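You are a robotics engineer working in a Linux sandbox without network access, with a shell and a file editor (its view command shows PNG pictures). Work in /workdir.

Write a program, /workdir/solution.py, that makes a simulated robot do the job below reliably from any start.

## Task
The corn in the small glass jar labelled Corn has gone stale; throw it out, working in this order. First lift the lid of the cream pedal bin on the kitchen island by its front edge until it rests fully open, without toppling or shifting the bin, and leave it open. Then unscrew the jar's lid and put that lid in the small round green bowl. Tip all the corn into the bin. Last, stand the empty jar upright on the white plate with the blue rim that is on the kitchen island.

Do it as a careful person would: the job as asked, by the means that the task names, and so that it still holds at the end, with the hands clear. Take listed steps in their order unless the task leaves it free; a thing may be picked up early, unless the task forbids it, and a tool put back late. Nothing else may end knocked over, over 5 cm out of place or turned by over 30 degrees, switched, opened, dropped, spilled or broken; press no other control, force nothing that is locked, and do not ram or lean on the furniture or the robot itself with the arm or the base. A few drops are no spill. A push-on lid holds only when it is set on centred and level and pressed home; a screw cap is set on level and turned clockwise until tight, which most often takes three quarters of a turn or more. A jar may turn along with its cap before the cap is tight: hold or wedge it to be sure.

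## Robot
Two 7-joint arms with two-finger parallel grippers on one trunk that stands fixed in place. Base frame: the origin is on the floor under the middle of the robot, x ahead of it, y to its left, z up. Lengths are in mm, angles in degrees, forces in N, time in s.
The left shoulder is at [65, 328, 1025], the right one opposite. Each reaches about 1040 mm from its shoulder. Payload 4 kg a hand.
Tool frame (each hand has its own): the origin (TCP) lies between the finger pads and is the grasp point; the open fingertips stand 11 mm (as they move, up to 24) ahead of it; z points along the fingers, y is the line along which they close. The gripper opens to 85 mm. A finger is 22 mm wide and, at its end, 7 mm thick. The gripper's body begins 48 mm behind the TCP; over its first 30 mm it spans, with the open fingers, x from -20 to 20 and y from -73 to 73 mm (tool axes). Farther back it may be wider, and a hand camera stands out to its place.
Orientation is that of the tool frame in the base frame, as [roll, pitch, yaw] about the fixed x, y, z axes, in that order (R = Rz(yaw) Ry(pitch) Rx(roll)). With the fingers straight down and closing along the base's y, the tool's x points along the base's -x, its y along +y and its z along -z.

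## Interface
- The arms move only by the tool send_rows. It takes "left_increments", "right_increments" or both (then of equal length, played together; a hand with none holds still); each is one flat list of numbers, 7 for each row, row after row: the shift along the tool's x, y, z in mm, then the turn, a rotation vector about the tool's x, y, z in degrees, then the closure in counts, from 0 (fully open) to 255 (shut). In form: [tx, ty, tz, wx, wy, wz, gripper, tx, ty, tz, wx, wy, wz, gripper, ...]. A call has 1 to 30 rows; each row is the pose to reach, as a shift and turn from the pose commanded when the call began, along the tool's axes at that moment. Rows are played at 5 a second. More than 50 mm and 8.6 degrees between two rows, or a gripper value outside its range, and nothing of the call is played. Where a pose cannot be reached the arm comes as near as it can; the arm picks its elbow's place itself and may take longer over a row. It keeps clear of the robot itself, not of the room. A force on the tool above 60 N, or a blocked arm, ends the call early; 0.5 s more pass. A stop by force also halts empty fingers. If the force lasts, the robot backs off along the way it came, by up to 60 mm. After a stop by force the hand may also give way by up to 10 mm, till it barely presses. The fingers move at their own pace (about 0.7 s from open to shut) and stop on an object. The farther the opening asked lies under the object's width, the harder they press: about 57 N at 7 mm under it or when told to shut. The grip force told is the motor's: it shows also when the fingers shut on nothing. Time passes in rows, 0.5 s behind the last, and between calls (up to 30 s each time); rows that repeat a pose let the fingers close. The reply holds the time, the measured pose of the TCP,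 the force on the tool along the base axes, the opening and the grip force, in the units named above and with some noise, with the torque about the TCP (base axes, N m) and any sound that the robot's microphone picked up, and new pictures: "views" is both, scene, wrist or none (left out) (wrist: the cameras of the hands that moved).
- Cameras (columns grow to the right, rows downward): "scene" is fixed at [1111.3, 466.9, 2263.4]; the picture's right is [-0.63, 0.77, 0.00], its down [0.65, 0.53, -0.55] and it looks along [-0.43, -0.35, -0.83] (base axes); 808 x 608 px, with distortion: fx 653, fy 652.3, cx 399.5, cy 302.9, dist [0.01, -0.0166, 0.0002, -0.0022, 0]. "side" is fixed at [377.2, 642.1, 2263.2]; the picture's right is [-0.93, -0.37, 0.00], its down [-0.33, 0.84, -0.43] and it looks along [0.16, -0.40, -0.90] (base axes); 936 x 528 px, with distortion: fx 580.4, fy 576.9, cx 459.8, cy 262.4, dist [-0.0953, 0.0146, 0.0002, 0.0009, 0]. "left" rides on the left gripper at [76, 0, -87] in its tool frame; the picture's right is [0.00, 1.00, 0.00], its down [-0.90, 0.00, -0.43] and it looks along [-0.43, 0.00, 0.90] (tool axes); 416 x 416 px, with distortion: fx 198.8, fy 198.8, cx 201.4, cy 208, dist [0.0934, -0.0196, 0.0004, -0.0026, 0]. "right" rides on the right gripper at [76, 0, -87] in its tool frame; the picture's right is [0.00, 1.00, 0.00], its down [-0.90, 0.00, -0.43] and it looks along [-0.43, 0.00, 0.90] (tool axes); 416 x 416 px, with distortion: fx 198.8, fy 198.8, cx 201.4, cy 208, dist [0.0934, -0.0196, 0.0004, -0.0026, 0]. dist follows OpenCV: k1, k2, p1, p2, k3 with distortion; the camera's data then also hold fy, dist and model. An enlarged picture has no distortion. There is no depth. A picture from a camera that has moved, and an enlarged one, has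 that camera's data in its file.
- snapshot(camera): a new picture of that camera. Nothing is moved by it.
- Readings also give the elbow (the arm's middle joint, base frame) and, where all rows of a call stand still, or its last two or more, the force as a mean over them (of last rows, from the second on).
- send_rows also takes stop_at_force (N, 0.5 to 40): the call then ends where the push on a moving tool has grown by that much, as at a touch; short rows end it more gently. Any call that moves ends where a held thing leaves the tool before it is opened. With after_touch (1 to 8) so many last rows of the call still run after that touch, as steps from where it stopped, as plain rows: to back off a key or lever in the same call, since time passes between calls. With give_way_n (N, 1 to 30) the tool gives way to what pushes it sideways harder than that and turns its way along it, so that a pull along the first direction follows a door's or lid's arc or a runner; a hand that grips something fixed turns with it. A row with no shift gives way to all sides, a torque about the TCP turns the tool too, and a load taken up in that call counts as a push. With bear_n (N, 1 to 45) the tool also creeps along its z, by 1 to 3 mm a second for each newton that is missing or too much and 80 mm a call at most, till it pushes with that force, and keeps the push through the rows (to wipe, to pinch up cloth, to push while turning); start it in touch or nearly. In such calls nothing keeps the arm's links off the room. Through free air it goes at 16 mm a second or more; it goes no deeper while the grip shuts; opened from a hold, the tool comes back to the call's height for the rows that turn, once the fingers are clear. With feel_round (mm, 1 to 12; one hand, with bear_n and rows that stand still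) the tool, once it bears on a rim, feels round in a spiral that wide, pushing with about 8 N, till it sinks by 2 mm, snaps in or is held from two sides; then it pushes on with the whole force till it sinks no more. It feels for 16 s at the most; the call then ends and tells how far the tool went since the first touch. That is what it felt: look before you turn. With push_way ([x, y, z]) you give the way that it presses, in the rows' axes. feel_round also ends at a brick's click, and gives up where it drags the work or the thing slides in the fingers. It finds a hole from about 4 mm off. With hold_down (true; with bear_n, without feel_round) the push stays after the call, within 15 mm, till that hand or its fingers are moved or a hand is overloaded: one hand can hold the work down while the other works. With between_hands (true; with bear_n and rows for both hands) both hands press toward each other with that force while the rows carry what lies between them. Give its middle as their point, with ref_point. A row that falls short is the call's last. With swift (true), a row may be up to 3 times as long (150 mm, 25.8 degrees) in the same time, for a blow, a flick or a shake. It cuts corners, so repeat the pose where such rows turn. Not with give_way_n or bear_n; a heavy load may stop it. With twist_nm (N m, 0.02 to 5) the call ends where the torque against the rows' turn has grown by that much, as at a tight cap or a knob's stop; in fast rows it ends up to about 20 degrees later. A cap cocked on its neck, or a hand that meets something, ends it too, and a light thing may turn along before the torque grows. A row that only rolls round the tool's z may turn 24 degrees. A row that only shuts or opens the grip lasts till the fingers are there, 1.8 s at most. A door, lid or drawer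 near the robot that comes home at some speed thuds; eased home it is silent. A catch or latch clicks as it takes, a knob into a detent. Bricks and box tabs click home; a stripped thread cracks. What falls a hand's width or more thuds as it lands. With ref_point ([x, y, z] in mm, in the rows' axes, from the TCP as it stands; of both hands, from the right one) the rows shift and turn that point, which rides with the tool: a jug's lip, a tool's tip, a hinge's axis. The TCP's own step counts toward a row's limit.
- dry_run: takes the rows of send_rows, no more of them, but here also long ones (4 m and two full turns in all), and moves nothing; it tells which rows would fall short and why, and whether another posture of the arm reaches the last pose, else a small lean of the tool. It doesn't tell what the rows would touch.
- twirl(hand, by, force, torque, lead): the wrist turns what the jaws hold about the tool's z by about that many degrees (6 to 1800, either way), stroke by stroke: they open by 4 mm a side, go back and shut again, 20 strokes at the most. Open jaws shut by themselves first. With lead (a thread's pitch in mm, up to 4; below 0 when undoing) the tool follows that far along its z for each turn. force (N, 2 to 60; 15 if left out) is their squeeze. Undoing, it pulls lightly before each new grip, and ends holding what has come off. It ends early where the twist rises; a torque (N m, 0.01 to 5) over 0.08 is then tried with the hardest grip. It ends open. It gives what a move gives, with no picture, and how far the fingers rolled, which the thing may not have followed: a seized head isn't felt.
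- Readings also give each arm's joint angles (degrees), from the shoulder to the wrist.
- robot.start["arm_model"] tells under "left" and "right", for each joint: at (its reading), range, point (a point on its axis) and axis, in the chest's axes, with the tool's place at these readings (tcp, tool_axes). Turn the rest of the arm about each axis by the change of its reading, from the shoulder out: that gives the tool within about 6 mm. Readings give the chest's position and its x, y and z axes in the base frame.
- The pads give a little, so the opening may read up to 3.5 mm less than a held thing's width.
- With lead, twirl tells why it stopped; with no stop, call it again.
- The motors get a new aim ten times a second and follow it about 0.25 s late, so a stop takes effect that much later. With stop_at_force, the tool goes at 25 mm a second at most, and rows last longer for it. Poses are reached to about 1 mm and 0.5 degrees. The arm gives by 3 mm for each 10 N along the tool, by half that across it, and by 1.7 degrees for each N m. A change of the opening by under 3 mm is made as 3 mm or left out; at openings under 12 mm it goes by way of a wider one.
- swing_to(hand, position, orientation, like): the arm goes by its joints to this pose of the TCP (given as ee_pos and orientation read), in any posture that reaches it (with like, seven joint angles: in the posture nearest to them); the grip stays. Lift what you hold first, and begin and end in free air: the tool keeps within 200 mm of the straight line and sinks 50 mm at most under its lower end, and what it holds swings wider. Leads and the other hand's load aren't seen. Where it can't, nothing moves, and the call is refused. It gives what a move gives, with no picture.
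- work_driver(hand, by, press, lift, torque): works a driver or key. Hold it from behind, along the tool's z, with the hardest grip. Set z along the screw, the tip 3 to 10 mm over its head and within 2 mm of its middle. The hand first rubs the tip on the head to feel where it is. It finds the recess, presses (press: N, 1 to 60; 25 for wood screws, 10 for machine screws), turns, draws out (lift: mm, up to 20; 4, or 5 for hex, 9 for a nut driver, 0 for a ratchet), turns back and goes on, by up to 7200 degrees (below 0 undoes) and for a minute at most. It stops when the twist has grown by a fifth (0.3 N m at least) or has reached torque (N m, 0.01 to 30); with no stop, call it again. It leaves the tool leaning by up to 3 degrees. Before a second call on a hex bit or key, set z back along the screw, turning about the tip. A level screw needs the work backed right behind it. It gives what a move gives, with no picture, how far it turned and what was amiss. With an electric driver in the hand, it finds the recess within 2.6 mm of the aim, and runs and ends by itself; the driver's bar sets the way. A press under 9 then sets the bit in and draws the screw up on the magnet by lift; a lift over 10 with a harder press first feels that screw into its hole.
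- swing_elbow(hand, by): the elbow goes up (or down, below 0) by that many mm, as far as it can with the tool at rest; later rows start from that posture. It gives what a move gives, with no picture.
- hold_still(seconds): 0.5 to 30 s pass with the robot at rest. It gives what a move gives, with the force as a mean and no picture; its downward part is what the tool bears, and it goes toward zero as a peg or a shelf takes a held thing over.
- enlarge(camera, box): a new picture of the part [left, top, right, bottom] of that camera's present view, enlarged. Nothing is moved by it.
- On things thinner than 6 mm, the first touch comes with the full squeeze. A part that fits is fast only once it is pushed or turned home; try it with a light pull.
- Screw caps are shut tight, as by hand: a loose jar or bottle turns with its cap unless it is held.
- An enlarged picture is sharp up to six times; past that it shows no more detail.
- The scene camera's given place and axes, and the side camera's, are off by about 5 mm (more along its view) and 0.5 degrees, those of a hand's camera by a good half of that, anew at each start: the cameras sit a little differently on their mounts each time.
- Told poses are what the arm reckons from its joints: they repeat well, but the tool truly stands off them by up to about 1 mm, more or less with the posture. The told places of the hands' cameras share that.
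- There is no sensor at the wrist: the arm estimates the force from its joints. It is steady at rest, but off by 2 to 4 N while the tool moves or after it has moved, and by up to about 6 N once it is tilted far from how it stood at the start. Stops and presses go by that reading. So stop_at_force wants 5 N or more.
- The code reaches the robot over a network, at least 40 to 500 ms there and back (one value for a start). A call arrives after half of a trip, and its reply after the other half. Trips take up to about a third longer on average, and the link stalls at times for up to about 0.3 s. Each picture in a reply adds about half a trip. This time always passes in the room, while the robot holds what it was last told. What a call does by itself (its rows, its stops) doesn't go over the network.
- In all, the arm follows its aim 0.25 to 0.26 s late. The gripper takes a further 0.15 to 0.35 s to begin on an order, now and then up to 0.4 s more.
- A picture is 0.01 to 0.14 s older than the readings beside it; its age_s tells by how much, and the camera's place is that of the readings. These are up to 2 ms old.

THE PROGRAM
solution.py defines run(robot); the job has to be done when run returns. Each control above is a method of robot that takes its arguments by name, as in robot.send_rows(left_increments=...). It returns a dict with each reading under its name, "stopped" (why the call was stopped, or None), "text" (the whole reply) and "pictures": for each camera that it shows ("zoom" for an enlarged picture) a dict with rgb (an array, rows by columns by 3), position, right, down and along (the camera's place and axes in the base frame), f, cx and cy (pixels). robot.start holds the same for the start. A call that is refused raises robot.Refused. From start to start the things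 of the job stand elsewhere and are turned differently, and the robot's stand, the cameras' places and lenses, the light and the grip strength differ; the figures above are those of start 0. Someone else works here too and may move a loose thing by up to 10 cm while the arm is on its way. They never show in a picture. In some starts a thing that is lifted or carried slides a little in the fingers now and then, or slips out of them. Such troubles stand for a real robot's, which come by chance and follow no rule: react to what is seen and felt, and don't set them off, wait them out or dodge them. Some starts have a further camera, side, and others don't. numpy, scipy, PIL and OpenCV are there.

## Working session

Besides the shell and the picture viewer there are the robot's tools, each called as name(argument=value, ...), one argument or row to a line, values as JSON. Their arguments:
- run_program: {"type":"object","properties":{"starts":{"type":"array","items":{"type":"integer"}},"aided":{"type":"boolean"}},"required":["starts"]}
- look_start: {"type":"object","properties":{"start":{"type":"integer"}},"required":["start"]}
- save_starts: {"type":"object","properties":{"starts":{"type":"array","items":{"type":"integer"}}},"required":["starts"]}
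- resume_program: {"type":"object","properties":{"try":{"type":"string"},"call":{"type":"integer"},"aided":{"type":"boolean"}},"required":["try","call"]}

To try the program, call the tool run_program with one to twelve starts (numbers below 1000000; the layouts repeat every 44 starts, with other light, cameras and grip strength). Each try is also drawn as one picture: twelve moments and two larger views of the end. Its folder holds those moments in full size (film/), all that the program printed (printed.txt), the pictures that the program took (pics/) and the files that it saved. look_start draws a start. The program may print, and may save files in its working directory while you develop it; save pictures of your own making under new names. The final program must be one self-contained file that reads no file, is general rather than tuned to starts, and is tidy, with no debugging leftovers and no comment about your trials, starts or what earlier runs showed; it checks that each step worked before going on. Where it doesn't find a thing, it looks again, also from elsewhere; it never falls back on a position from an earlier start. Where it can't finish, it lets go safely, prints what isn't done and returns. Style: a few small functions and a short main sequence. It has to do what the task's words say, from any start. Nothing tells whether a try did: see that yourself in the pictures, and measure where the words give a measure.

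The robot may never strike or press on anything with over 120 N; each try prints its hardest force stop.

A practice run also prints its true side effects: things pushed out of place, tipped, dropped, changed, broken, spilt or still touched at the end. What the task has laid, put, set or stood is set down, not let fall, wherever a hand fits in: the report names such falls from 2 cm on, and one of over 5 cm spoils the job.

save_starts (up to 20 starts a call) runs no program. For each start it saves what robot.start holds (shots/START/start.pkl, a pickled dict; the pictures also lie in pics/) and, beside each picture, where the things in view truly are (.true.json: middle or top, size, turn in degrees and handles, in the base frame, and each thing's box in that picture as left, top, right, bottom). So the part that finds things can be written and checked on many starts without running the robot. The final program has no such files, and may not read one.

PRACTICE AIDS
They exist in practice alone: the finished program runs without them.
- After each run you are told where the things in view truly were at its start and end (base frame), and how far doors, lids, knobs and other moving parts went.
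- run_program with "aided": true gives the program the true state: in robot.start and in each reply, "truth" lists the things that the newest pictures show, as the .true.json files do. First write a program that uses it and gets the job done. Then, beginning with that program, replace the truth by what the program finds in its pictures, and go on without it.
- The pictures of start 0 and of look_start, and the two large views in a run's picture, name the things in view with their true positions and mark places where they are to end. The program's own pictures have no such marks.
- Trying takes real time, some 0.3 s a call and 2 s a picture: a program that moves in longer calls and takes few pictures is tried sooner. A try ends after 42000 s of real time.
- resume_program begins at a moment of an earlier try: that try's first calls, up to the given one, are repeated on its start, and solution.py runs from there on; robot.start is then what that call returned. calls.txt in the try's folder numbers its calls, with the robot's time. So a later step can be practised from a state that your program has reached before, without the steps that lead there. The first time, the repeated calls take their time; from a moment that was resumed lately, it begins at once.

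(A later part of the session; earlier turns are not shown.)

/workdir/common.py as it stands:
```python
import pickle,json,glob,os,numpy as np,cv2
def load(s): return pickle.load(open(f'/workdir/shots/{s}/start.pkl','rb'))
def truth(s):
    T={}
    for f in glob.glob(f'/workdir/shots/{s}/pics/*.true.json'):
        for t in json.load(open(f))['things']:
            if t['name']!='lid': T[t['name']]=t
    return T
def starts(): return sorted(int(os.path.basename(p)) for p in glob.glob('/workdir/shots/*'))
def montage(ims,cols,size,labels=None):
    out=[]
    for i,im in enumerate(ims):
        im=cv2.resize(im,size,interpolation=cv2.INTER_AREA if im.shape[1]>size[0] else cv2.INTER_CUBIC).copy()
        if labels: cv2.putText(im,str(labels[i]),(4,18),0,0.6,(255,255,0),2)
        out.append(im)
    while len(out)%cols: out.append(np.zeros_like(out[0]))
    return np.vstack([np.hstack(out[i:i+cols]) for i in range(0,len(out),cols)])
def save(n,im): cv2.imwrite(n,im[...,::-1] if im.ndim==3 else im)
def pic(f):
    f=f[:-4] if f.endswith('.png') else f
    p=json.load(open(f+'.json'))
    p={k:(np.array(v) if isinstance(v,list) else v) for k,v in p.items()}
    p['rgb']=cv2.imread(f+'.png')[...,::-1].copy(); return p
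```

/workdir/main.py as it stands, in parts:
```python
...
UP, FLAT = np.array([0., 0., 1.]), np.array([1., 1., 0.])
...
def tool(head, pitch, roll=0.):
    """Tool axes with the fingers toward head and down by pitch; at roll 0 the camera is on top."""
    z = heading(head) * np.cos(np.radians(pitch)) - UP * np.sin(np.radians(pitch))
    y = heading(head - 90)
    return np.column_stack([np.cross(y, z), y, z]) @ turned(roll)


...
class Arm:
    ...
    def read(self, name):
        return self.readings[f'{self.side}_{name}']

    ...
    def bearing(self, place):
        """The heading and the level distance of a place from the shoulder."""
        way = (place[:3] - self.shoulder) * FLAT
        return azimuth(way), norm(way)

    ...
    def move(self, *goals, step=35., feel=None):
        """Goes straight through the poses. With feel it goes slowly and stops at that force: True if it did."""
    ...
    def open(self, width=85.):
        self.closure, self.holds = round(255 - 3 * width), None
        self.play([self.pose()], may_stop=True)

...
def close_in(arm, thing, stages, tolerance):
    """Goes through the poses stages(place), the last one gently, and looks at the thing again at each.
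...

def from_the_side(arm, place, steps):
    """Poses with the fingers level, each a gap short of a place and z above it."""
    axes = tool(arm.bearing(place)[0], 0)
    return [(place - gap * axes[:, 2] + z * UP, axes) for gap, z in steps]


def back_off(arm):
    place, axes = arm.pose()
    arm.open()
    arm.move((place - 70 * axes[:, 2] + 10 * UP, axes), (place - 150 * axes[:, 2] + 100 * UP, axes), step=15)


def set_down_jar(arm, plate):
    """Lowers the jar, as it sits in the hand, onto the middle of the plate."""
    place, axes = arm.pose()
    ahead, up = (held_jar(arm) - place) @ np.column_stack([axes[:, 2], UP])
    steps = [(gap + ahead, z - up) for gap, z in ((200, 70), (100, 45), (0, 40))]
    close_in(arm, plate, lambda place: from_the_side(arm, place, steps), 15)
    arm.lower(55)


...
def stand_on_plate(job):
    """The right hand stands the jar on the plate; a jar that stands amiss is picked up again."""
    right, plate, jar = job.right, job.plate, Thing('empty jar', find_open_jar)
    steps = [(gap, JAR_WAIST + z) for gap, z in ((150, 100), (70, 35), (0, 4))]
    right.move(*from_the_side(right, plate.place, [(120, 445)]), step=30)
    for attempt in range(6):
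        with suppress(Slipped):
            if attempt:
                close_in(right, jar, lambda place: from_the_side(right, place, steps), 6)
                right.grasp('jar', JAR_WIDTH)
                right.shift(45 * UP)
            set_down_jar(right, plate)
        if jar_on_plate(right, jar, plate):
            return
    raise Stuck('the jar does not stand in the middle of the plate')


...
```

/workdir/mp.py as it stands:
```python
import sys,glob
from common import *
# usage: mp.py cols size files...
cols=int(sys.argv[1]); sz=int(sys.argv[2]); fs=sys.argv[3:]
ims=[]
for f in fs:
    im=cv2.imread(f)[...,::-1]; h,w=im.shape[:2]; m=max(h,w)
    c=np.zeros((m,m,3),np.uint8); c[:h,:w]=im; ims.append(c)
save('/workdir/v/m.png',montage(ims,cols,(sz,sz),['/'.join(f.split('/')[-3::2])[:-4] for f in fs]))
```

resume_program(
  try="024_start172",
  call=81,
  aided=true,
)

```text
start 172: the program ran to its end; ended at 189 s after 19 calls; force stops 0; side effects: none; picture: runs/026_start172/film.png
truly, at the start (base frame, mm): pedal bin lid middle [699.0, 247.0, 1303.0], turned to -0.0 degrees (shut 0.0, open 94.0); corn storage jar middle [689.0, 640.0, 999.0], turned -55.0 degrees; enamel bowl middle [534.0, 426.0, 961.0], turned 51.0 degrees; pedal bin middle [700.0, 247.0, 1112.0], turned -45.0 degrees; plate middle [965.0, -56.0, 949.0], turned -12.0 degrees; pedal middle [594.0, 141.0, 979.0], turned to -0.0 degrees (shut 0.0, open 6.0); lid middle [700.0, 516.0, 1052.0], turned -55.0 degrees; red peas storage jar middle [700.0, 516.0, 999.0], turned -55.0 degrees; lid middle [689.0, 640.0, 1052.0], turned -55.0 degrees
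truly, at the end (base frame, mm): pedal bin lid middle [805.0, 352.0, 1414.0], turned to 94.0 degrees (shut 0.0, open 94.0); corn storage jar middle [952.0, -63.0, 1003.0], turned -152.0 degrees; enamel bowl middle [535.0, 427.0, 961.0], turned 50.0 degrees; pedal bin middle [700.0, 247.0, 1112.0], turned -45.0 degrees; plate middle [956.0, -58.0, 949.0], turned -12.0 degrees; lid middle [535.0, 429.0, 953.0], turned -147.0 degrees; pedal middle [594.0, 141.0, 979.0], turned to -0.0 degrees (shut 0.0, open 6.0); lid middle [700.0, 516.0, 1052.0], turned -55.0 degrees; nutmeg grater middle [1075.0, 141.0, 948.0], turned 143.0 degrees; red peas storage jar middle [700.0, 516.0, 999.0], turned -55.0 degrees; wooden mortar middle [940.0, 304.0, 993.0], turned 135.0 degrees
truly, parts that move: pedal bin lid turns from 0 (shut) to 94 (open) degrees: -0 at the start, -0 to 94 on the way, 94 at the end; pedal turns from 0 (shut) to 6 (open) degrees: -0 at the start, -0 to -0 on the way, -0 at the end; left island drawer slides from 0 (shut) to 343 (open) mm: 0 at the start, 0 to 0 on the way, 0 at the end
begin None [962.2, -61.2, 1044.1] [-56.2, -89.8, -107.0] [0.2, -4.2, -1.6] 74.5 56.6 169.9 [404.0, -182.0, 1215.9] [('corn storage jar', [962.0, -61.0, 1041.0], 0), ('plate', [965.0, -56.0, 949.0], 0)]
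lower stopped in row 11 (right hand): the force on the tool changed by as much as was asked; the commanded pose now lies on the row's line, as far along as the tool got [962.6, -61.2, 1010.0] [-137.6, -89.8, -25.6] [0.0, -3.2, 0.7] 74.5 56.3 173.6 [413.0, -179.2, 1195.9] [('corn storage jar', [962.0, -61.0, 1008.0], 0), ('plate', [965.0, -56.0, 949.0], 0)]
open None [962.1, -61.2, 1009.9] [176.9, -90.0, 19.8] [0.3, -3.9, 3.9] 85.1 0.0 176.2 [413.0, -177.9, 1195.9] [('corn storage jar', [962.0, -61.0, 1003.0], 0), ('plate', [965.0, -56.0, 949.0], 0)]
back None [948.8, -66.1, 1010.7] [-75.8, -90.0, -87.4] [3.2, -3.3, 1.2] 85.1 0.1 178.6 [408.0, -177.9, 1207.0] [('corn storage jar', [953.0, -63.0, 1003.0], 0), ('plate', [956.0, -58.0, 949.0], 0)]
back None [936.0, -69.5, 1014.3] [-152.8, -90.0, -10.4] [-0.3, -2.5, 1.6] 85.1 0.0 180.8 [402.0, -177.9, 1218.0] [('corn storage jar', [952.0, -63.0, 1003.0], 0), ('plate', [956.0, -58.0, 949.0], 0)]
back None [922.0, -73.8, 1015.5] [44.4, -90.0, 152.4] [1.1, -1.9, 1.3] 85.1 0.0 182.2 [394.9, -177.9, 1229.0] [('corn storage jar', [952.0, -63.0, 1003.0], 0), ('plate', [956.0, -58.0, 949.0], 0)]
back None [908.4, -77.6, 1017.2] [-125.5, -90.0, -37.7] [1.7, -1.9, 1.0] 85.1 0.1 183.7 [389.1, -178.9, 1239.0] [('corn storage jar', [952.0, -63.0, 1003.0], 0), ('plate', [956.0, -58.0, 949.0], 0)]
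back None [894.8, -82.3, 1019.4] [-111.6, -90.0, -51.6] [1.5, -0.8, 1.8] 85.1 0.1 185.1 [383.1, -180.3, 1249.0] [('corn storage jar', [952.0, -63.0, 1003.0], 0), ('plate', [956.0, -58.0, 949.0], 0)]
back2 None [818.4, -105.0, 1109.2] [-95.7, -90.0, -67.5] [1.2, -3.3, 2.2] 85.1 0.0 188.2 [309.0, -203.9, 1340.0] [('corn storage jar', [952.0, -63.0, 1003.0], 0), ('plate', [956.0, -58.0, 949.0], 0)]
```

```bash
cd /workdir; cp main.py solution.py; ls runs/026*/pics | tail -30
```

```text
102_right.json
102_right.png
103_scene.json
103_scene.png
105_scene.json
105_scene.png
107_scene.json
107_scene.png
108_scene.json
108_scene.png
109_zoom.json
109_zoom.png
111_scene.json
111_scene.png
113_scene.json
113_scene.png
115_scene.json
115_scene.png
117_scene.json
117_scene.png
119_scene.json
119_scene.png
121_scene.json
121_scene.png
```

View /workdir/runs/026_start172/pics/109_zoom.png

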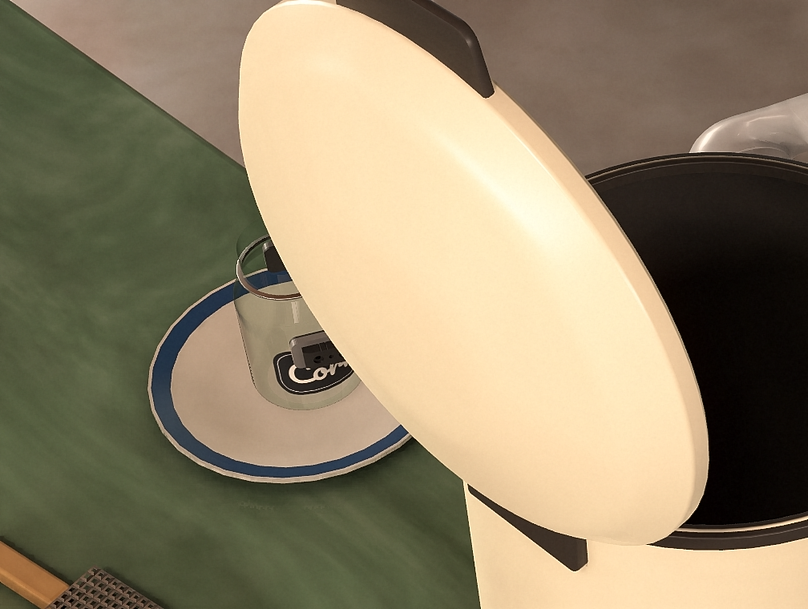

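```bash
cd /workdir; cat dev.py; ls runs/020_start28; cat kin.py | head -60
```

```text
# ======================= development wrapper =======================
import json as _json, sys as _sys, time as _time
_LOG = []; _TXT = open('dev.txt', 'w'); _T = {}
def _say(*a): print(*a, file=_TXT, flush=True)
def _stack():
    f, out = _sys._getframe(2), []
    while f and f.f_code.co_name != 'run':
        out.append(f.f_code.co_name); f = f.f_back
    return [n for n in out[::-1] if n not in ('call', 'play', '_run', 'inner', '<genexpr>', '<listcomp>')]
class _Proxy:
    def __init__(s, robot): s._r = robot; s.start = robot.start; s.Refused = robot.Refused; s._note(robot.start); s.n = 0
    def _note(s, r):
        T = r.get('truth') or []
        for t in (T['things'] if isinstance(T, dict) else T): _T[t['name']] = t
    def __getattr__(s, name):
        def inner(**k):
            r = getattr(s._r, name)(**k); s._note(r); s.n += 1
            st = _stack()
            _LOG.append(dict(tag=st[0] if st else '', stack=st, name=name, t=r.get('clock'), truth=r.get('truth'), stopped=r['stopped'],
                             **{k: v for k, v in r.items() if k.startswith(('left_', 'right_'))},
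                             pics={c: p['position'].tolist() for c, p in r['pictures'].items()}))
            ex = [l for l in r['text'].split('\n') if not l.startswith(('left_', 'right_', 'chest', 'clock'))]
            odd = [l for l in ex if 'reach' in l or 'sound' in l.lower() or 'heard' in l or name == 'twirl']
            if name != 'snapshot':
                h = k.get('hand') or ('left' if 'left_increments' in k else 'right')
                _say(s.n, '/'.join(st), r.get('clock'), h[0], r[h + '_ee_pos'], 'op', r[h + '_opening'], 'q', [round(q) for q in r[h + '_joint angles']], (r['stopped'] or '')[:60], *odd)
            return r
        return inner
def _watch(fn, thing):
    def inner(pic, *a):
        t0 = _time.process_time()
        res = fn(pic, *a); t = _T.get(thing); err = ''
        out, sc = res if isinstance(res, tuple) else (res, '')
        if t and 'foot_top_z' in t and np.ndim(out):
            true = np.array([*t['centre'][:2], t['foot_top_z'][0], t['yaw'] + 90])
            err = (out - true[:len(out)]).round(1)
        if t and 'now' in t: err = t['now']
        _say('     SEE', fn.__name__, 'cam', np.round(pic['position']).astype(int), '->', np.round(np.float64(out), 1), 'err', err, 'score', f'[{sc and round(float(sc), 2)}]', f'{_time.process_time() - t0:.2f}s')
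        return res
    return inner
for _n, _t in dict(find_fingers='', find_shut_bin='pedal bin', bin_lid_angle='pedal bin lid', find_open_bin='pedal bin',
                   find_corn_jar='corn storage jar', find_held_jar='corn storage jar', find_open_jar='corn storage jar', find_bowl='enamel bowl', find_plate='plate',
                   shows_corn='', find_loose_lid='').items():
    if _n in globals(): globals()[_n] = _watch(globals()[_n], _t)
_run = run
def run(robot):
    _json.dump({k: v for k, v in robot.start.items() if k.startswith(('left_', 'right_'))}, open('start.json', 'w'))
    try: _run(_Proxy(robot))
    finally: _json.dump(_LOG, open('log.json', 'w'))
calls.txt
dev.txt
film.png
log.json
printed.txt
solution.py
start.json
import numpy as np
from scipy.spatial.transform import Rotation as Rot
from scipy.optimize import least_squares
from common import load
from lib_motion import *
M=load(0)['arm_model']; CH=np.array([0,0,1024.9])
def fk(h,q):
    m=M[h]; R=np.eye(3); t=np.zeros(3); pts=[]
    for a,p,q0,qi in zip(m['axis'],m['point'],m['at'],q):
        p=np.array(p); pts.append(R@p+t+CH)
        Ri=turn(a,qi-q0); t=t+R@(p-Ri@p); R=R@Ri
    return R@np.array(m['tcp'])+t+CH, R@np.array(m['tool_axes']).T, np.array(pts)
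def ik(h,p,R,q0,w=0.02,elbow=None):
    lo,hi=np.array(M[h]['range']).T
    def f(q):
        a,b,pts=fk(h,q)
        e=np.r_[a-p,Rot.from_matrix(b@R.T).as_rotvec()*300,w*(q-q0)]
        if elbow is not None: e=np.r_[e,0.02*(pts[3]-elbow)]
        return e
    r=least_squares(f,np.clip(q0,lo+.1,hi-.1),bounds=(lo,hi))
    return r.x,np.linalg.norm(r.fun[:6])
if __name__=='__main__':
    np.set_printoptions(precision=0,suppress=True)
    for h in ('left','right'):
        print(fk(h,M[h]['at'])[0])
        y=335 if h=='left' else -335
        for name,p,R in [('fwd cam up',[550,y,1200],tool(0,0)),('fwd cam down',[550,y,1200],tool(0,0,180)),('down cam out',[400,y,1200],tool(0,90))]:
            best=[]
            for q7 in(-120,0,120):
                q0=np.array(M[h]['at']);q0[6]=q7
                q,e=ik(h,np.array(p,float),R,q0); print(h,name,q,round(e,1),fk(h,q)[2][3])
```

```bash
cd /workdir; cat > t31.py <<'E'
import json,glob,numpy as np
def T(e,n):
    t=e.get('truth') or []
    t=t['things'] if isinstance(t,dict) else t
    return next((x for x in t if x['name']==n),None)
for f in sorted(glob.glob('runs/0[12]*/log.json')):
    L=json.load(open(f))
    if not L or 'stack' not in L[0]: continue
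    idx=[i for i,e in enumerate(L) if 'set_down_jar' in e['stack'] and 'lower' in e['stack']]
    if not idx: continue
    i=idx[0]
    pre=next((e for e in L[i::-1] if e['name']=='snapshot' and T(e,'corn storage jar')),None)
    if pre is None: continue
    j=T(pre,'corn storage jar'); off=pre['right_ee_pos'][2]-j['foot_top_z'][0]
    post=next((e for e in L[i:] if e['name']=='snapshot' and T(e,'plate')),None)
    p0=T(pre,'plate'); d=np.round(np.array(T(post,'plate')['centre'])-p0['centre'])[:2] if p0 and post else None
    print(f.split('/')[1],'hold h',round(off,1),'tilt',j['tilt'],'stop z',L[i]['right_ee_pos'][2],'gap',round(L[i]['right_ee_pos'][2]-off-944,1),'x',round(L[i]['right_ee_pos'][0]),'plate moved',d)
E
python3 t31.py
```

```text
Traceback (most recent call last):
  File "/workdir/t31.py", line 14, in <module>
    j=T(pre,'corn storage jar'); off=pre['right_ee_pos'][2]-j['foot_top_z'][0]
                                     ~~~^^^^^^^^^^^^^^^^
KeyError: 'right_ee_pos'
```

```bash
cd /workdir; python3 - <<'E'
s=open('t31.py').read()
s=s.replace("j=T(pre,'corn storage jar'); off=pre['right_ee_pos'][2]","k=L.index(pre); mv=next(e for e in L[k::-1] if 'right_ee_pos' in e)\n    j=T(pre,'corn storage jar'); off=mv['right_ee_pos'][2]")
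open('t31.py','w').write(s)
E
python3 t31.py
```

```text
018_start10 hold h 60.7 tilt 0 stop z 1009.6 gap 4.9 x 934 plate moved [0. 0.]
018_start12 hold h 64.4 tilt 0 stop z 1011.7 gap 3.3 x 893 plate moved [0. 0.]
018_start13 hold h 61.4 tilt 0 stop z 1010.1 gap 4.7 x 988 plate moved [0. 0.]
018_start14 hold h 62.7 tilt 0 stop z 1008.9 gap 2.2 x 883 plate moved [0. 0.]
018_start16 hold h 63.7 tilt 1 stop z 1010.7 gap 3.0 x 905 plate moved [0. 0.]
018_start22 hold h 61.3 tilt 1 stop z 1009.0 gap 3.7 x 903 plate moved [-2.  0.]
019_start18 hold h 67.2 tilt 4 stop z 1010.1 gap -1.1 x 886 plate moved [0. 0.]
019_start19 hold h 64.3 tilt 2 stop z 1010.3 gap 2.0 x 950 plate moved [0. 0.]
019_start20 hold h 67.0 tilt 0 stop z 1010.9 gap -0.1 x 982 plate moved [0. 0.]
019_start21 hold h 61.7 tilt 0 stop z 997.0 gap -8.7 x 886 plate moved [0. 0.]
019_start24 hold h 61.0 tilt 0 stop z 1010.2 gap 5.2 x 832 plate moved [0. 0.]
021_start17 hold h 61.8 tilt 1 stop z 1007.5 gap 1.7 x 894 plate moved [0. 0.]
```

```bash
cd /workdir; python3 - <<'E'
s=open('main.py').read()
def rep(a,b):
    global s
    assert s.count(a)==1,a
    s=s.replace(a,b)
rep('''def from_the_side(arm, place, steps):
    """Poses with the fingers level, each a gap short of a place and z above it."""
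    axes = tool(arm.bearing(place)[0], 0)
''','''def from_the_side(arm, place, steps, pitch=0.):
    """Poses with the fingers level or down by pitch, each a gap short of a place and z above it."""
    axes = tool(arm.bearing(place)[0], pitch)
''')
rep('''    arm.move((place - 70 * axes[:, 2] + 10 * UP, axes), (place - 150 * axes[:, 2] + 100 * UP, axes), step=15)
''','''    arm.move(*[(place - gap * axes[:, 2] + z * UP, axes) for gap, z in ((0, 8), (70, 10), (150, 95))], step=15)
''')
rep('''    """Lowers the jar, as it sits in the hand, onto the middle of the plate."""
''','''    """Lowers the jar, as it sits in the hand, onto the middle of the plate; the wrist stays clear of the rim."""
''')
rep('''for gap, z in ((200, 70), (100, 45), (0, 40))]
    close_in(arm, plate, lambda place: from_the_side(arm, place, steps), 15)
''','''for gap, z in ((200, 60), (100, 40), (-5, 40))]
    close_in(arm, plate, lambda place: from_the_side(arm, place, steps, pitch=4), 15)
''')
rep('((150, 100), (70, 35), (0, 4))]','((150, 100), (70, 35), (0, 8))]')
open('main.py','w').write(s)
E
diff final_v3.py main.py; awk 'length>120' main.py; cat main.py dev.py > solution.py; cat mk.py; grep -n "scen\|==" hooks.py | head -30
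```

```text
663,665c663,665
< def from_the_side(arm, place, steps):
<     """Poses with the fingers level, each a gap short of a place and z above it."""
<     axes = tool(arm.bearing(place)[0], 0)
---
> def from_the_side(arm, place, steps, pitch=0.):
>     """Poses with the fingers level or down by pitch, each a gap short of a place and z above it."""
>     axes = tool(arm.bearing(place)[0], pitch)
672c672
<     arm.move((place - 70 * axes[:, 2] + 10 * UP, axes), (place - 150 * axes[:, 2] + 100 * UP, axes), step=15)
---
>     arm.move(*[(place - gap * axes[:, 2] + z * UP, axes) for gap, z in ((0, 8), (70, 10), (150, 95))], step=15)
676c676
<     """Lowers the jar, as it sits in the hand, onto the middle of the plate."""
---
>     """Lowers the jar, as it sits in the hand, onto the middle of the plate; the wrist stays clear of the rim."""
679,680c679,680
<     steps = [(gap + ahead, z - up) for gap, z in ((200, 70), (100, 45), (0, 40))]
<     close_in(arm, plate, lambda place: from_the_side(arm, place, steps), 15)
---
>     steps = [(gap + ahead, z - up) for gap, z in ((200, 60), (100, 40), (-5, 40))]
>     close_in(arm, plate, lambda place: from_the_side(arm, place, steps, pitch=4), 15)
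698c698
<     steps = [(gap, JAR_WAIST + z) for gap, z in ((150, 100), (70, 35), (0, 4))]
---
>     steps = [(gap, JAR_WAIST + z) for gap, z in ((150, 100), (70, 35), (0, 8))]
import sys
from common import load
sc={round(float(load(int(a.split('=')[0]))['pictures']['scene']['position'][0]),1):a.split('=')[1] for a in sys.argv[1:]}
open('solution.py','w').write(open('main.py').read()+open('dev.py').read()+open('hooks.py').read().replace('@@',repr(sc)))
3:# ======================= forced faults (development only) =======================
23:                if name[0] == 'find_shut_bin': _c(arm, thing, lambda p: stages(p)[:1] * 2, tol)
41:            if arm.holds == 'lid' and first('lidback'):
48:            if thing.name == 'bowl' and first('liddrop'):
61:        Arm.call = lambda arm, control, *a, **k: boom() if control == 'twirl' else _call(arm, control, *a, **k)
66:    _install(_SCEN[round(float(robot.start['pictures']['scene']['position'][0]), 1)])
```

run_program(
  starts=[172,143,21,132],
  aided=true,
)

```text
start 172: the program ran to its end; ended at 177 s after 88 calls; force stops 0; side effects: none; picture: runs/027_start172/film.png
truly, at the start (base frame, mm): pedal bin lid middle [699.0, 247.0, 1303.0], turned to -0.0 degrees (shut 0.0, open 94.0); corn storage jar middle [689.0, 640.0, 999.0], turned -55.0 degrees; enamel bowl middle [534.0, 426.0, 961.0], turned 51.0 degrees; pedal bin middle [700.0, 247.0, 1112.0], turned -45.0 degrees; plate middle [965.0, -56.0, 949.0], turned -12.0 degrees; pedal middle [594.0, 141.0, 979.0], turned to -0.0 degrees (shut 0.0, open 6.0); lid middle [700.0, 516.0, 1052.0], turned -55.0 degrees; red peas storage jar middle [700.0, 516.0, 999.0], turned -55.0 degrees; lid middle [689.0, 640.0, 1052.0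], turned -55.0 degrees
truly, at the end (base frame, mm): pedal bin lid middle [805.0, 352.0, 1414.0], turned to 94.0 degrees (shut 0.0, open 94.0); corn storage jar middle [965.0, -59.0, 1003.0], turned -154.0 degrees; enamel bowl middle [535.0, 426.0, 961.0], turned 50.0 degrees; pedal bin middle [700.0, 247.0, 1112.0], turned -45.0 degrees; plate middle [965.0, -56.0, 949.0], turned -12.0 degrees; lid middle [535.0, 427.0, 953.0], turned -146.0 degrees; pedal middle [594.0, 141.0, 979.0], turned to -0.0 degrees (shut 0.0, open 6.0); nutmeg grater middle [1075.0, 141.0, 948.0], turned 143.0 degrees; lid middle [700.0, 516.0, 1052.0], turned -55.0 degrees; red peas storage jar middle [700.0, 516.0, 999.0], turned -55.0 degrees; wooden mortar middle [940.0, 304.0, 993.0], turned 135.0 degrees
truly, parts that move: pedal bin lid turns from 0 (shut) to 94 (open) degrees: -0 at the start, -0 to 94 on the way, 94 at the end; pedal turns from 0 (shut) to 6 (open) degrees: -0 at the start, -0 to -0 on the way, -0 at the end

start 143: the program ran to its end; ended at 81 s after 58 calls; force stops 0; side effects: island corn tipped; island corn was dropped, not set down; picture: runs/027_start143/film.png
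truly, at the start (base frame, mm): pedal bin lid middle [699.0, 247.0, 1303.0], turned to -0.0 degrees (shut 0.0, open 94.0); corn storage jar middle [689.0, 640.0, 999.0], turned -55.0 degrees; enamel bowl middle [523.0, 382.0, 961.0], turned 37.0 degrees; pedal bin middle [700.0, 247.0, 1112.0], turned -45.0 degrees; plate middle [983.0, -98.0, 949.0], turned 32.0 degrees; pedal middle [594.0, 141.0, 979.0], turned to -0.0 degrees (shut 0.0, open 6.0); lid middle [700.0, 516.0, 1052.0], turned -55.0 degrees; red peas storage jar middle [700.0, 516.0, 999.0], turned -55.0 degrees; lid middle [689.0, 640.0, 1052.0], turned -55.0 degrees
truly, at the end (base frame, mm): pedal bin lid middle [805.0, 352.0, 1414.0], turned to 94.0 degrees (shut 0.0, open 94.0); corn storage jar middle [721.0, 731.0, 978.0], turned -20.0 degrees; enamel bowl middle [523.0, 382.0, 961.0], turned 37.0 degrees; pedal bin middle [700.0, 247.0, 1112.0], turned -45.0 degrees; plate middle [983.0, -98.0, 949.0], turned 32.0 degrees; pedal middle [594.0, 141.0, 979.0], turned to -0.0 degrees (shut 0.0, open 6.0); lid middle [700.0, 516.0, 1052.0], turned -55.0 degrees; red peas storage jar middle [700.0, 516.0, 999.0], turned -55.0 degrees
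truly, parts that move: pedal bin lid turns from 0 (shut) to 94 (open) degrees: -0 at the start, -0 to 94 on the way, 94 at the end; pedal turns from 0 (shut) to 6 (open) degrees: -0 at the start, -0 to -0 on the way, -0 at the end
Not done: unscrewing the jar, putting its lid in the bowl, tipping the corn into the bin, standing the jar on the plate (the corn jar is not to be seen).

start 21: the program ran to its end; ended at 181 s after 88 calls; force stops 0; side effects: none; picture: runs/027_start21/film.png
truly, at the start (base frame, mm): pedal bin lid middle [699.0, 176.0, 1303.0], turned to -0.0 degrees (shut 0.0, open 94.0); corn storage jar middle [689.0, 569.0, 999.0], turned -55.0 degrees; enamel bowl middle [508.0, 344.0, 961.0], turned -99.0 degrees; pedal bin middle [700.0, 177.0, 1112.0], turned -45.0 degrees; plate middle [902.0, -95.0, 949.0], turned -116.0 degrees; lid middle [700.0, 445.0, 1052.0], turned -55.0 degrees; red peas storage jar middle [700.0, 445.0, 999.0], turned -55.0 degrees; pedal middle [594.0, 71.0, 979.0], turned to -0.0 degrees (shut 0.0, open 6.0); lid middle [689.0, 569.0, 1052.0], turned -55.0 degrees
truly, at the end (base frame, mm): pedal bin lid middle [805.0, 281.0, 1414.0], turned to 94.0 degrees (shut 0.0, open 94.0); corn storage jar middle [902.0, -94.0, 1003.0], turned -150.0 degrees; enamel bowl middle [509.0, 345.0, 961.0], turned -100.0 degrees; pedal bin middle [700.0, 177.0, 1112.0], turned -45.0 degrees; plate middle [902.0, -95.0, 949.0], turned -116.0 degrees; lid middle [508.0, 347.0, 953.0], turned -141.0 degrees; pedal middle [594.0, 71.0, 979.0], turned to -0.0 degrees (shut 0.0, open 6.0); lid middle [700.0, 445.0, 1052.0], turned -55.0 degrees; red peas storage jar middle [700.0, 445.0, 999.0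], turned -55.0 degrees; nutmeg grater middle [1075.0, 71.0, 948.0], turned 143.0 degrees; wooden mortar middle [940.0, 233.0, 993.0], turned 135.0 degrees
truly, parts that move: pedal bin lid turns from 0 (shut) to 94 (open) degrees: -0 at the start, -0 to 94 on the way, 94 at the end; pedal turns from 0 (shut) to 6 (open) degrees: -0 at the start, -0 to -0 on the way, -0 at the end

start 132: the program ran to its end; ended at 167 s after 88 calls; force stops 0; side effects: none; picture: runs/027_start132/film.png
truly, at the start (base frame, mm): pedal bin lid middle [664.0, 211.0, 1303.0], turned to -0.0 degrees (shut 0.0, open 94.0); corn storage jar middle [593.0, 549.0, 999.0], turned -41.0 degrees; enamel bowl middle [435.0, 388.0, 961.0], turned 150.0 degrees; pedal bin middle [665.0, 212.0, 1112.0], turned -45.0 degrees; plate middle [997.0, -126.0, 949.0], turned 174.0 degrees; lid middle [593.0, 549.0, 1052.0], turned -41.0 degrees; pedal middle [559.0, 106.0, 979.0], turned to -0.0 degrees (shut 0.0, open 6.0); lid middle [665.0, 481.0, 1052.0], turned -55.0 degrees; red peas storage jar middle [665.0, 481.0, 999.0], turned -55.0 degrees
truly, at the end (base frame, mm): pedal bin lid middle [769.0, 317.0, 1414.0], turned to 94.0 degrees (shut 0.0, open 94.0); corn storage jar middle [1000.0, -127.0, 1003.0], turned -152.0 degrees; enamel bowl middle [435.0, 389.0, 961.0], turned 150.0 degrees; pedal bin middle [665.0, 212.0, 1112.0], turned -45.0 degrees; plate middle [997.0, -126.0, 949.0], turned 174.0 degrees; lid middle [435.0, 389.0, 953.0], turned -127.0 degrees; lid middle [665.0, 481.0, 1052.0], turned -55.0 degrees; nutmeg grater middle [1039.0, 106.0, 948.0], turned 143.0 degrees; red peas storage jar middle [665.0, 481.0, 999.0], turned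 -55.0 degrees; pedal middle [559.0, 106.0, 979.0], turned to -0.0 degrees (shut 0.0, open 6.0); wooden mortar middle [905.0, 269.0, 993.0], turned 135.0 degrees
truly, parts that move: pedal bin lid turns from 0 (shut) to 94 (open) degrees: -0 at the start, -0 to 94 on the way, 94 at the end; pedal turns from 0 (shut) to 6 (open) degrees: -0 at the start, -0 to -0 on the way, -0 at the end
```

```bash
cd /workdir; cp final_v3.py solution.py; sed -i "s#runs/0\[12\]\*#runs/027*#" t31.py; python3 t31.py; for d in runs/027*; do echo $d; grep -A40 "stand_on_plate" $d/dev.txt | grep "SEE" | cut -c1-150; done
```

```text
027_start132 hold h 64.6 tilt 1 stop z 1007.2 gap -1.4 x 1003 plate moved [0. 0.]
027_start172 hold h 63.8 tilt 4 stop z 1007.3 gap -0.5 x 968 plate moved [0. 0.]
027_start21 hold h 64.3 tilt 4 stop z 1006.6 gap -1.7 x 905 plate moved [0. 0.]
runs/027_start132
     SEE find_open_jar cam [ 787 -185 1460] -> [ 870.4 -168.4 1321.3] err [-0.6 -0.4 -0.7] score [1.73] 0.03s
     SEE find_plate cam [ 718 -198 1157] -> [ 997.1 -129.3  940. ] err [ 0.1 -3.3  0. ] score [1.97] 0.03s
     SEE find_plate cam [ 823 -167 1129] -> [ 996.1 -128.8  940. ] err [-0.9 -2.8  0. ] score [1.41] 0.03s
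     SEE find_plate cam [ 924 -146 1122] -> [ 995.6 -128.5  940. ] err [-1.4 -2.5  0. ] score [0.82] 0.03s
     SEE find_open_jar cam [ 778 -178 1193] -> [ 999.2 -128.7  944. ] err [-0.8 -1.7  0. ] score [1.49] 0.01s
     SEE find_plate cam [ 778 -178 1192] -> [ 995.3 -127.   940. ] err [-1.7 -1.   0. ] score [2.29] 0.03s
runs/027_start143
runs/027_start172
     SEE find_open_jar cam [ 778 -112 1463] -> [ 857.8  -88.8 1324.9] err [-1.2 -0.8  0.9] score [1.57] 0.03s
     SEE find_plate cam [ 707 -132 1158] -> [964.  -57.1 940. ] err [-1.  -1.1  0. ] score [2.11] 0.03s
     SEE find_plate cam [ 794 -107 1131] -> [962.3 -59.6 940. ] err [-2.7 -3.6  0. ] score [1.45] 0.03s
     SEE find_plate cam [ 893  -81 1123] -> [963.5 -55.4 940. ] err [-1.5  0.6  0. ] score [0.67] 0.03s
     SEE find_open_jar cam [ 749 -123 1194] -> [964.9 -59.2 944. ] err [-0.1 -0.2  0. ] score [1.58] 0.01s
     SEE find_plate cam [ 749 -123 1194] -> [965.  -55.4 940. ] err [0.  0.6 0. ] score [2.33] 0.03s
runs/027_start21
     SEE find_open_jar cam [ 699 -156 1463] -> [ 785.  -132.4 1322.7] err [ 2.  -2.4 -0.3] score [1.65] 0.03s
     SEE find_plate cam [ 627 -176 1160] -> [902.6 -97.9 940. ] err [ 0.6 -2.9  0. ] score [1.93] 0.03s
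     SEE find_plate cam [ 726 -148 1133] -> [901.9 -94.7 940. ] err [-0.1  0.3  0. ] score [1.33] 0.03s
     SEE find_plate cam [ 827 -117 1125] -> [902.4 -94.2 940. ] err [0.4 0.8 0. ] score [0.83] 0.03s
     SEE find_open_jar cam [ 682 -157 1196] -> [905.9 -93.6 944. ] err [3.9 0.4 0. ] score [1.56] 0.01s
     SEE find_plate cam [ 682 -157 1196] -> [902.4 -99.4 940. ] err [ 0.4 -4.4  0. ] score [2.22] 0.03s
```

```bash
cd /workdir; cmp solution.py final_v3.py && echo "solution = v3"; grep -A60 "fetch_jar" runs/027_start143/dev.txt | sed 's/unscrew.take_jar.//' | cut -c1-190 | head -48; python3 - <<'E'
import json
L=json.load(open('runs/027_start143/log.json'))
for i,e in enumerate(L):
    if i<28: continue
    t=e.get('truth') or []; t=t['things'] if isinstance(t,dict) else t
    j=next((x for x in t if x['name']=='corn storage jar'),None)
    print(i+1,e['t'],e['name'][:4],e.get('left_grasp_force'),e.get('left_opening'),j and (j['centre'],j['tilt']))
    if i>50: break
E
d=runs/027_start143/pics; python3 mp.py 4 400 $(ls $d/*.png | tail -12)
```

```text
solution = v3
23 fetch_jar/close_in/move 43.9 l [634.7, 610.7, 1159.9] op 85.3 q [115, -46, 86, 67, 68, 82, 145] 
     SEE find_corn_jar cam [ 537  563 1191] -> [692.8 639.4 940. ] err [ 3.8 -0.6  0. ] score [1.55] 0.04s
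25 fetch_jar/close_in/move 45.4 l [665.3, 623.8, 1109.9] op 85.3 q [117, -51, 90, 69, 72, 77, 143] 
     SEE find_corn_jar cam [ 567  576 1139] -> [691.8 638.7 940. ] err [ 2.8 -1.3  0. ] score [1.48] 0.04s
27 fetch_jar/close_in/move 48.6 l [691.3, 639.0, 1059.2] op 85.3 q [119, -56, 93, 69, 76, 73, 142] 
     SEE find_corn_jar cam [ 593  592 1089] -> [692.8 638.4 940. ] err [ 3.8 -1.6  0. ] score [0.99] 0.04s
29 fetch_jar/grasp/open 51.0 l [690.8, 639.6, 1059.3] op 63.6 q [119, -56, 93, 69, 76, 73, 142] 
30 fetch_jar/shift/move 52.5 l [691.1, 639.4, 1153.4] op 12.8 q [125, -51, 91, 53, 72, 83, 152] stopped in row 5 (left hand): the held thing left the tool; 
31 open 53.4 r [328.3, 136.8, 1072.0] op 85.3 q [20, 19, -28, 136, 34, -49, -7] 
32 move 54.2 r [328.3, 136.8, 1072.0] op 85.3 q [20, 19, -28, 136, 34, -49, -7] 
33 open 56.0 l [691.3, 639.4, 1153.5] op 85.3 q [125, -51, 91, 53, 72, 83, 152] 
34 rise_to/shift/move 56.9 l [690.8, 639.1, 1169.6] op 85.3 q [126, -50, 91, 49, 72, 85, 154] 
35 seek/views/move 57.7 l [690.8, 639.0, 1169.4] op 85.3 q [126, -50, 91, 50, 72, 85, 154] 
     SEE find_corn_jar cam [ 593  592 1199] -> [689.5 640.3 940. ] err [ 1.5 -0.7  0. ] score [1.72] 0.12s
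37 fetch_jar/close_in/move 59.1 l [632.5, 612.3, 1161.0] op 85.3 q [114, -46, 86, 68, 68, 82, 145] 
     SEE find_corn_jar cam [ 535  565 1192] -> [690.8 639.8 940. ] err [ 2.8 -1.2  0. ] score [1.69] 0.04s
39 fetch_jar/close_in/move 60.8 l [663.5, 625.6, 1110.3] op 85.3 q [117, -51, 90, 68, 72, 78, 144] 
     SEE find_corn_jar cam [ 566  578 1141] -> [690.5 639.8 940. ] err [ 2.5 -1.2  0. ] score [1.5] 0.04s
41 fetch_jar/close_in/move 64.1 l [690.0, 639.8, 1059.3] op 85.3 q [120, -56, 94, 69, 76, 73, 142] 
     SEE find_corn_jar cam [ 593  591 1089] -> [691.  639.6 940. ] err [ 3.  -1.4  0. ] score [0.93] 0.05s
43 fetch_jar/grasp/open 66.3 l [689.7, 640.3, 1059.2] op 63.6 q [119, -56, 94, 69, 76, 73, 142] 
44 fetch_jar/shift/move 68.4 l [689.4, 640.4, 1194.2] op 52.5 q [129, -49, 92, 43, 72, 88, 157] stopped in row 7 (left hand): the held thing left the tool;  heard: thud
45 open 69.2 r [328.4, 136.8, 1072.0] op 85.3 q [20, 19, -28, 136, 34, -49, -7] 
46 move 70.1 r [328.3, 136.8, 1072.0] op 85.3 q [20, 19, -28, 136, 34, -49, -7] 
47 open 71.7 l [689.4, 640.4, 1194.0] op 85.3 q [129, -49, 92, 43, 72, 88, 157] 
48 rise_to/shift/move 72.5 l [689.4, 640.4, 1194.0] op 85.3 q [129, -49, 92, 43, 72, 88, 157] 
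49 seek/views/move 73.4 l [689.4, 640.4, 1194.0] op 85.3 q [129, -49, 92, 43, 72, 88, 157] 
     SEE find_corn_jar cam [ 592  592 1225] -> [688.2 694.9 940. ] err [-32.8 -36.1  15. ] score [0.47] 0.13s
51 seek/views/move 76.3 l [399.8, 574.7, 1230.7] op 85.3 q [83, -41, 57, 75, 47, 104, 164] 
     SEE find_corn_jar cam [ 301  558 1283] -> [700.7 755.9 940. ] err [-20.3  24.9  15. ] score [0.57] 0.11s
53 seek/views/move 78.0 l [470.2, 625.3, 1228.9] op 85.3 q [98, -43, 71, 59, 54, 105, 172] 
     SEE find_corn_jar cam [ 372  609 1282] -> [948.7 630.2 940. ] err [ 227.7 -100.8   15. ] score [0.33] 0.10s
55 seek/views/move 80.2 l [369.2, 495.4, 1260.3] op 85.3 q [81, -38, 47, 76, 40, 107, 164] 
     SEE find_corn_jar cam [ 270  497 1313] -> [681.2 731.2 940. ] err [-39.8   0.2  15. ] score [0.39] 0.10s
     SEE find_corn_jar cam [ 872  723 2202] -> [893.4 667.9 940. ] err [172.4 -63.1  15. ] score [0.35] 0.12s
     SEE find_corn_jar cam [ 953 -555 2202] -> [852.2 807.9 940. ] err [131.2  76.9  15. ] score [0.73] 0.11s
29 51.0 send 53.9 63.6 ([689.0, 640.0, 999.0], 0)
30 52.5 send 1.5 12.8 ([689.0, 641.0, 999.0], 1)
31 53.4 send 43.4 0.0 ([688.0, 641.0, 999.0], 0)
32 54.2 send 43.3 0.0 ([688.0, 641.0, 999.0], 0)
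33 56.0 send 0.0 85.3 ([688.0, 641.0, 999.0], 0)
34 56.9 send 0.0 85.3 ([688.0, 641.0, 999.0], 0)
35 57.7 send 0.0 85.3 ([688.0, 641.0, 999.0], 0)
36 None snap None None ([688.0, 641.0, 999.0], 0)
37 59.1 send 0.1 85.3 ([688.0, 641.0, 999.0], 0)
38 None snap None None ([688.0, 641.0, 999.0], 0)
39 60.8 send 0.1 85.3 ([688.0, 641.0, 999.0], 0)
40 None snap None None ([688.0, 641.0, 999.0], 0)
41 64.1 send 0.1 85.3 ([688.0, 641.0, 999.0], 0)
42 None snap None None ([688.0, 641.0, 999.0], 0)
43 66.3 send 53.8 63.6 ([688.0, 641.0, 999.0], 0)
44 68.4 send 0.1 52.5 ([721.0, 731.0, 978.0], 89)
45 69.2 send 44.0 0.0 ([721.0, 731.0, 978.0], 90)
46 70.1 send 43.8 0.0 ([721.0, 731.0, 978.0], 90)
47 71.7 send 0.1 85.3 ([721.0, 731.0, 978.0], 90)
48 72.5 send 0.0 85.3 ([721.0, 731.0, 978.0], 90)
49 73.4 send 0.0 85.3 ([721.0, 731.0, 978.0], 90)
50 None snap None None ([721.0, 731.0, 978.0], 90)
51 76.3 send 0.0 85.3 ([721.0, 731.0, 978.0], 90)
52 None snap None None ([721.0, 731.0, 978.0], 90)
```

View /workdir/v/m.png

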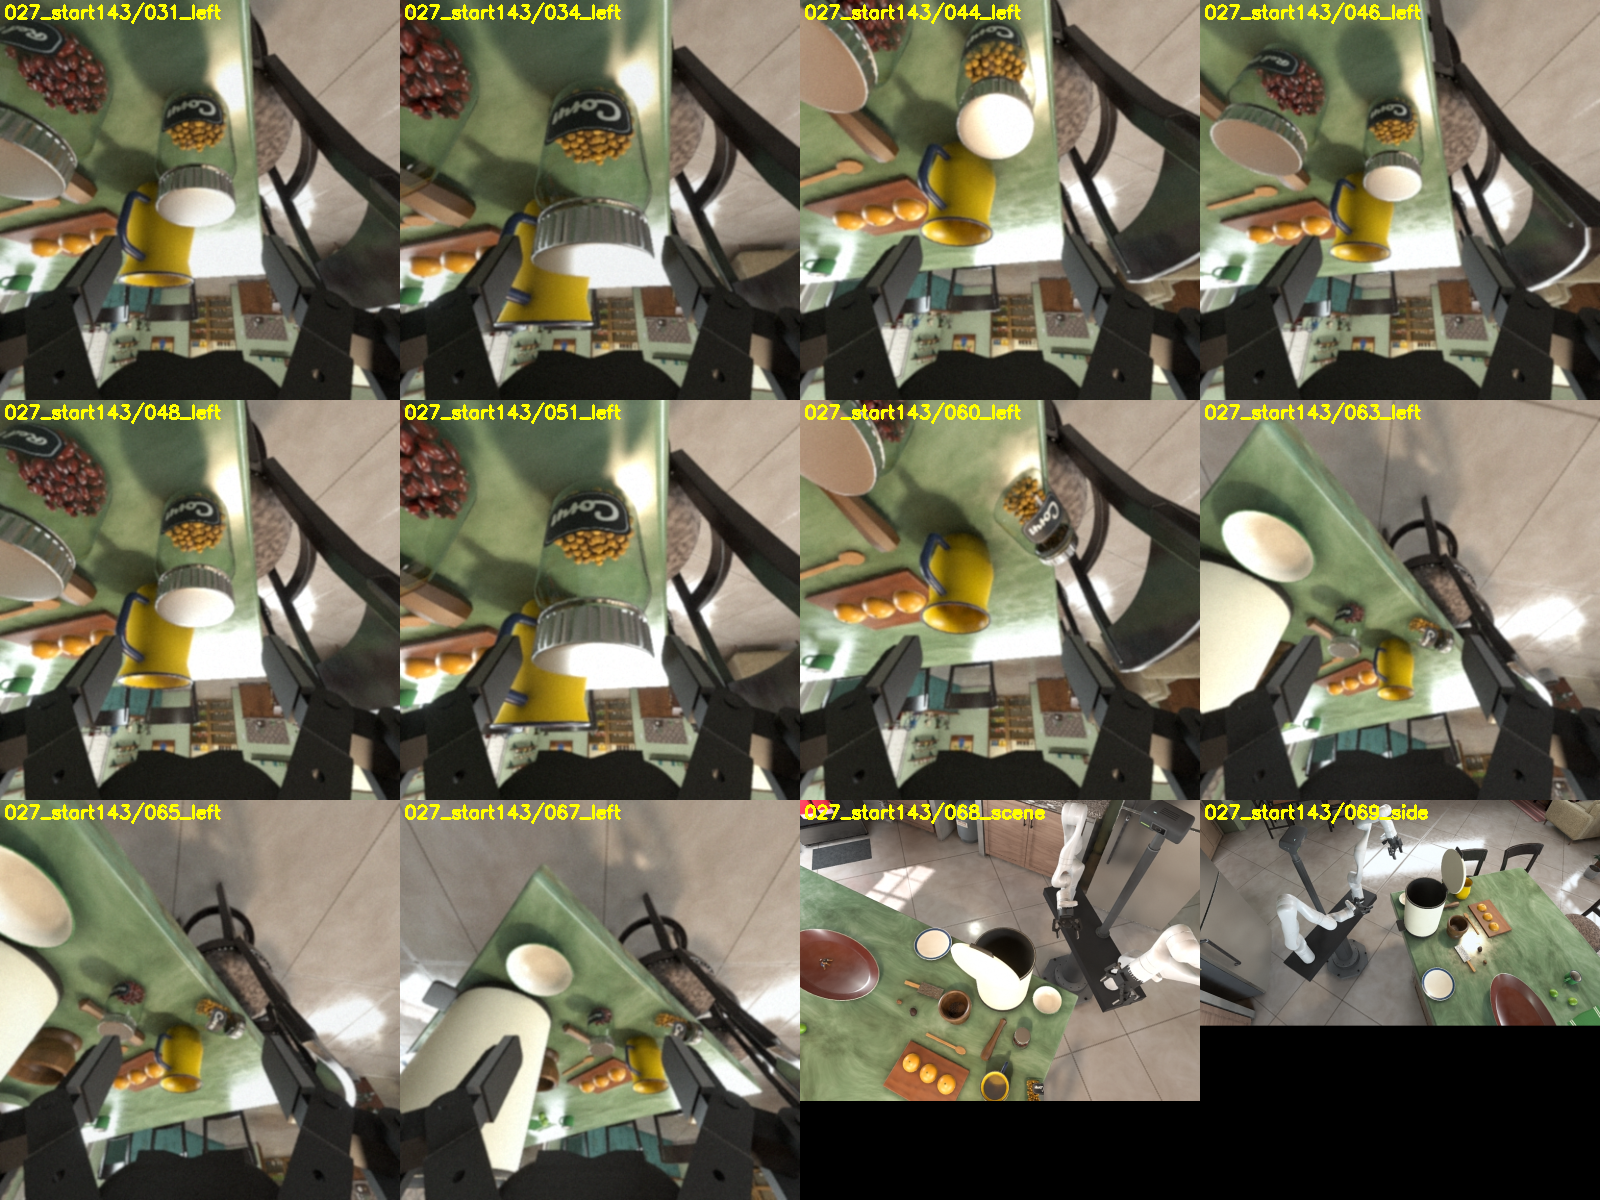

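```bash
cd /workdir; cp main.py solution.py; cp main.py final_v4.py; python3 -m pyflakes solution.py 2>/dev/null; python3 -c "import ast;ast.parse(open('solution.py').read());print('ok')"; grep -n "truth\|open(\"\|open('" solution.py; wc -l solution.py
```

```text
ok
753 solution.py
```

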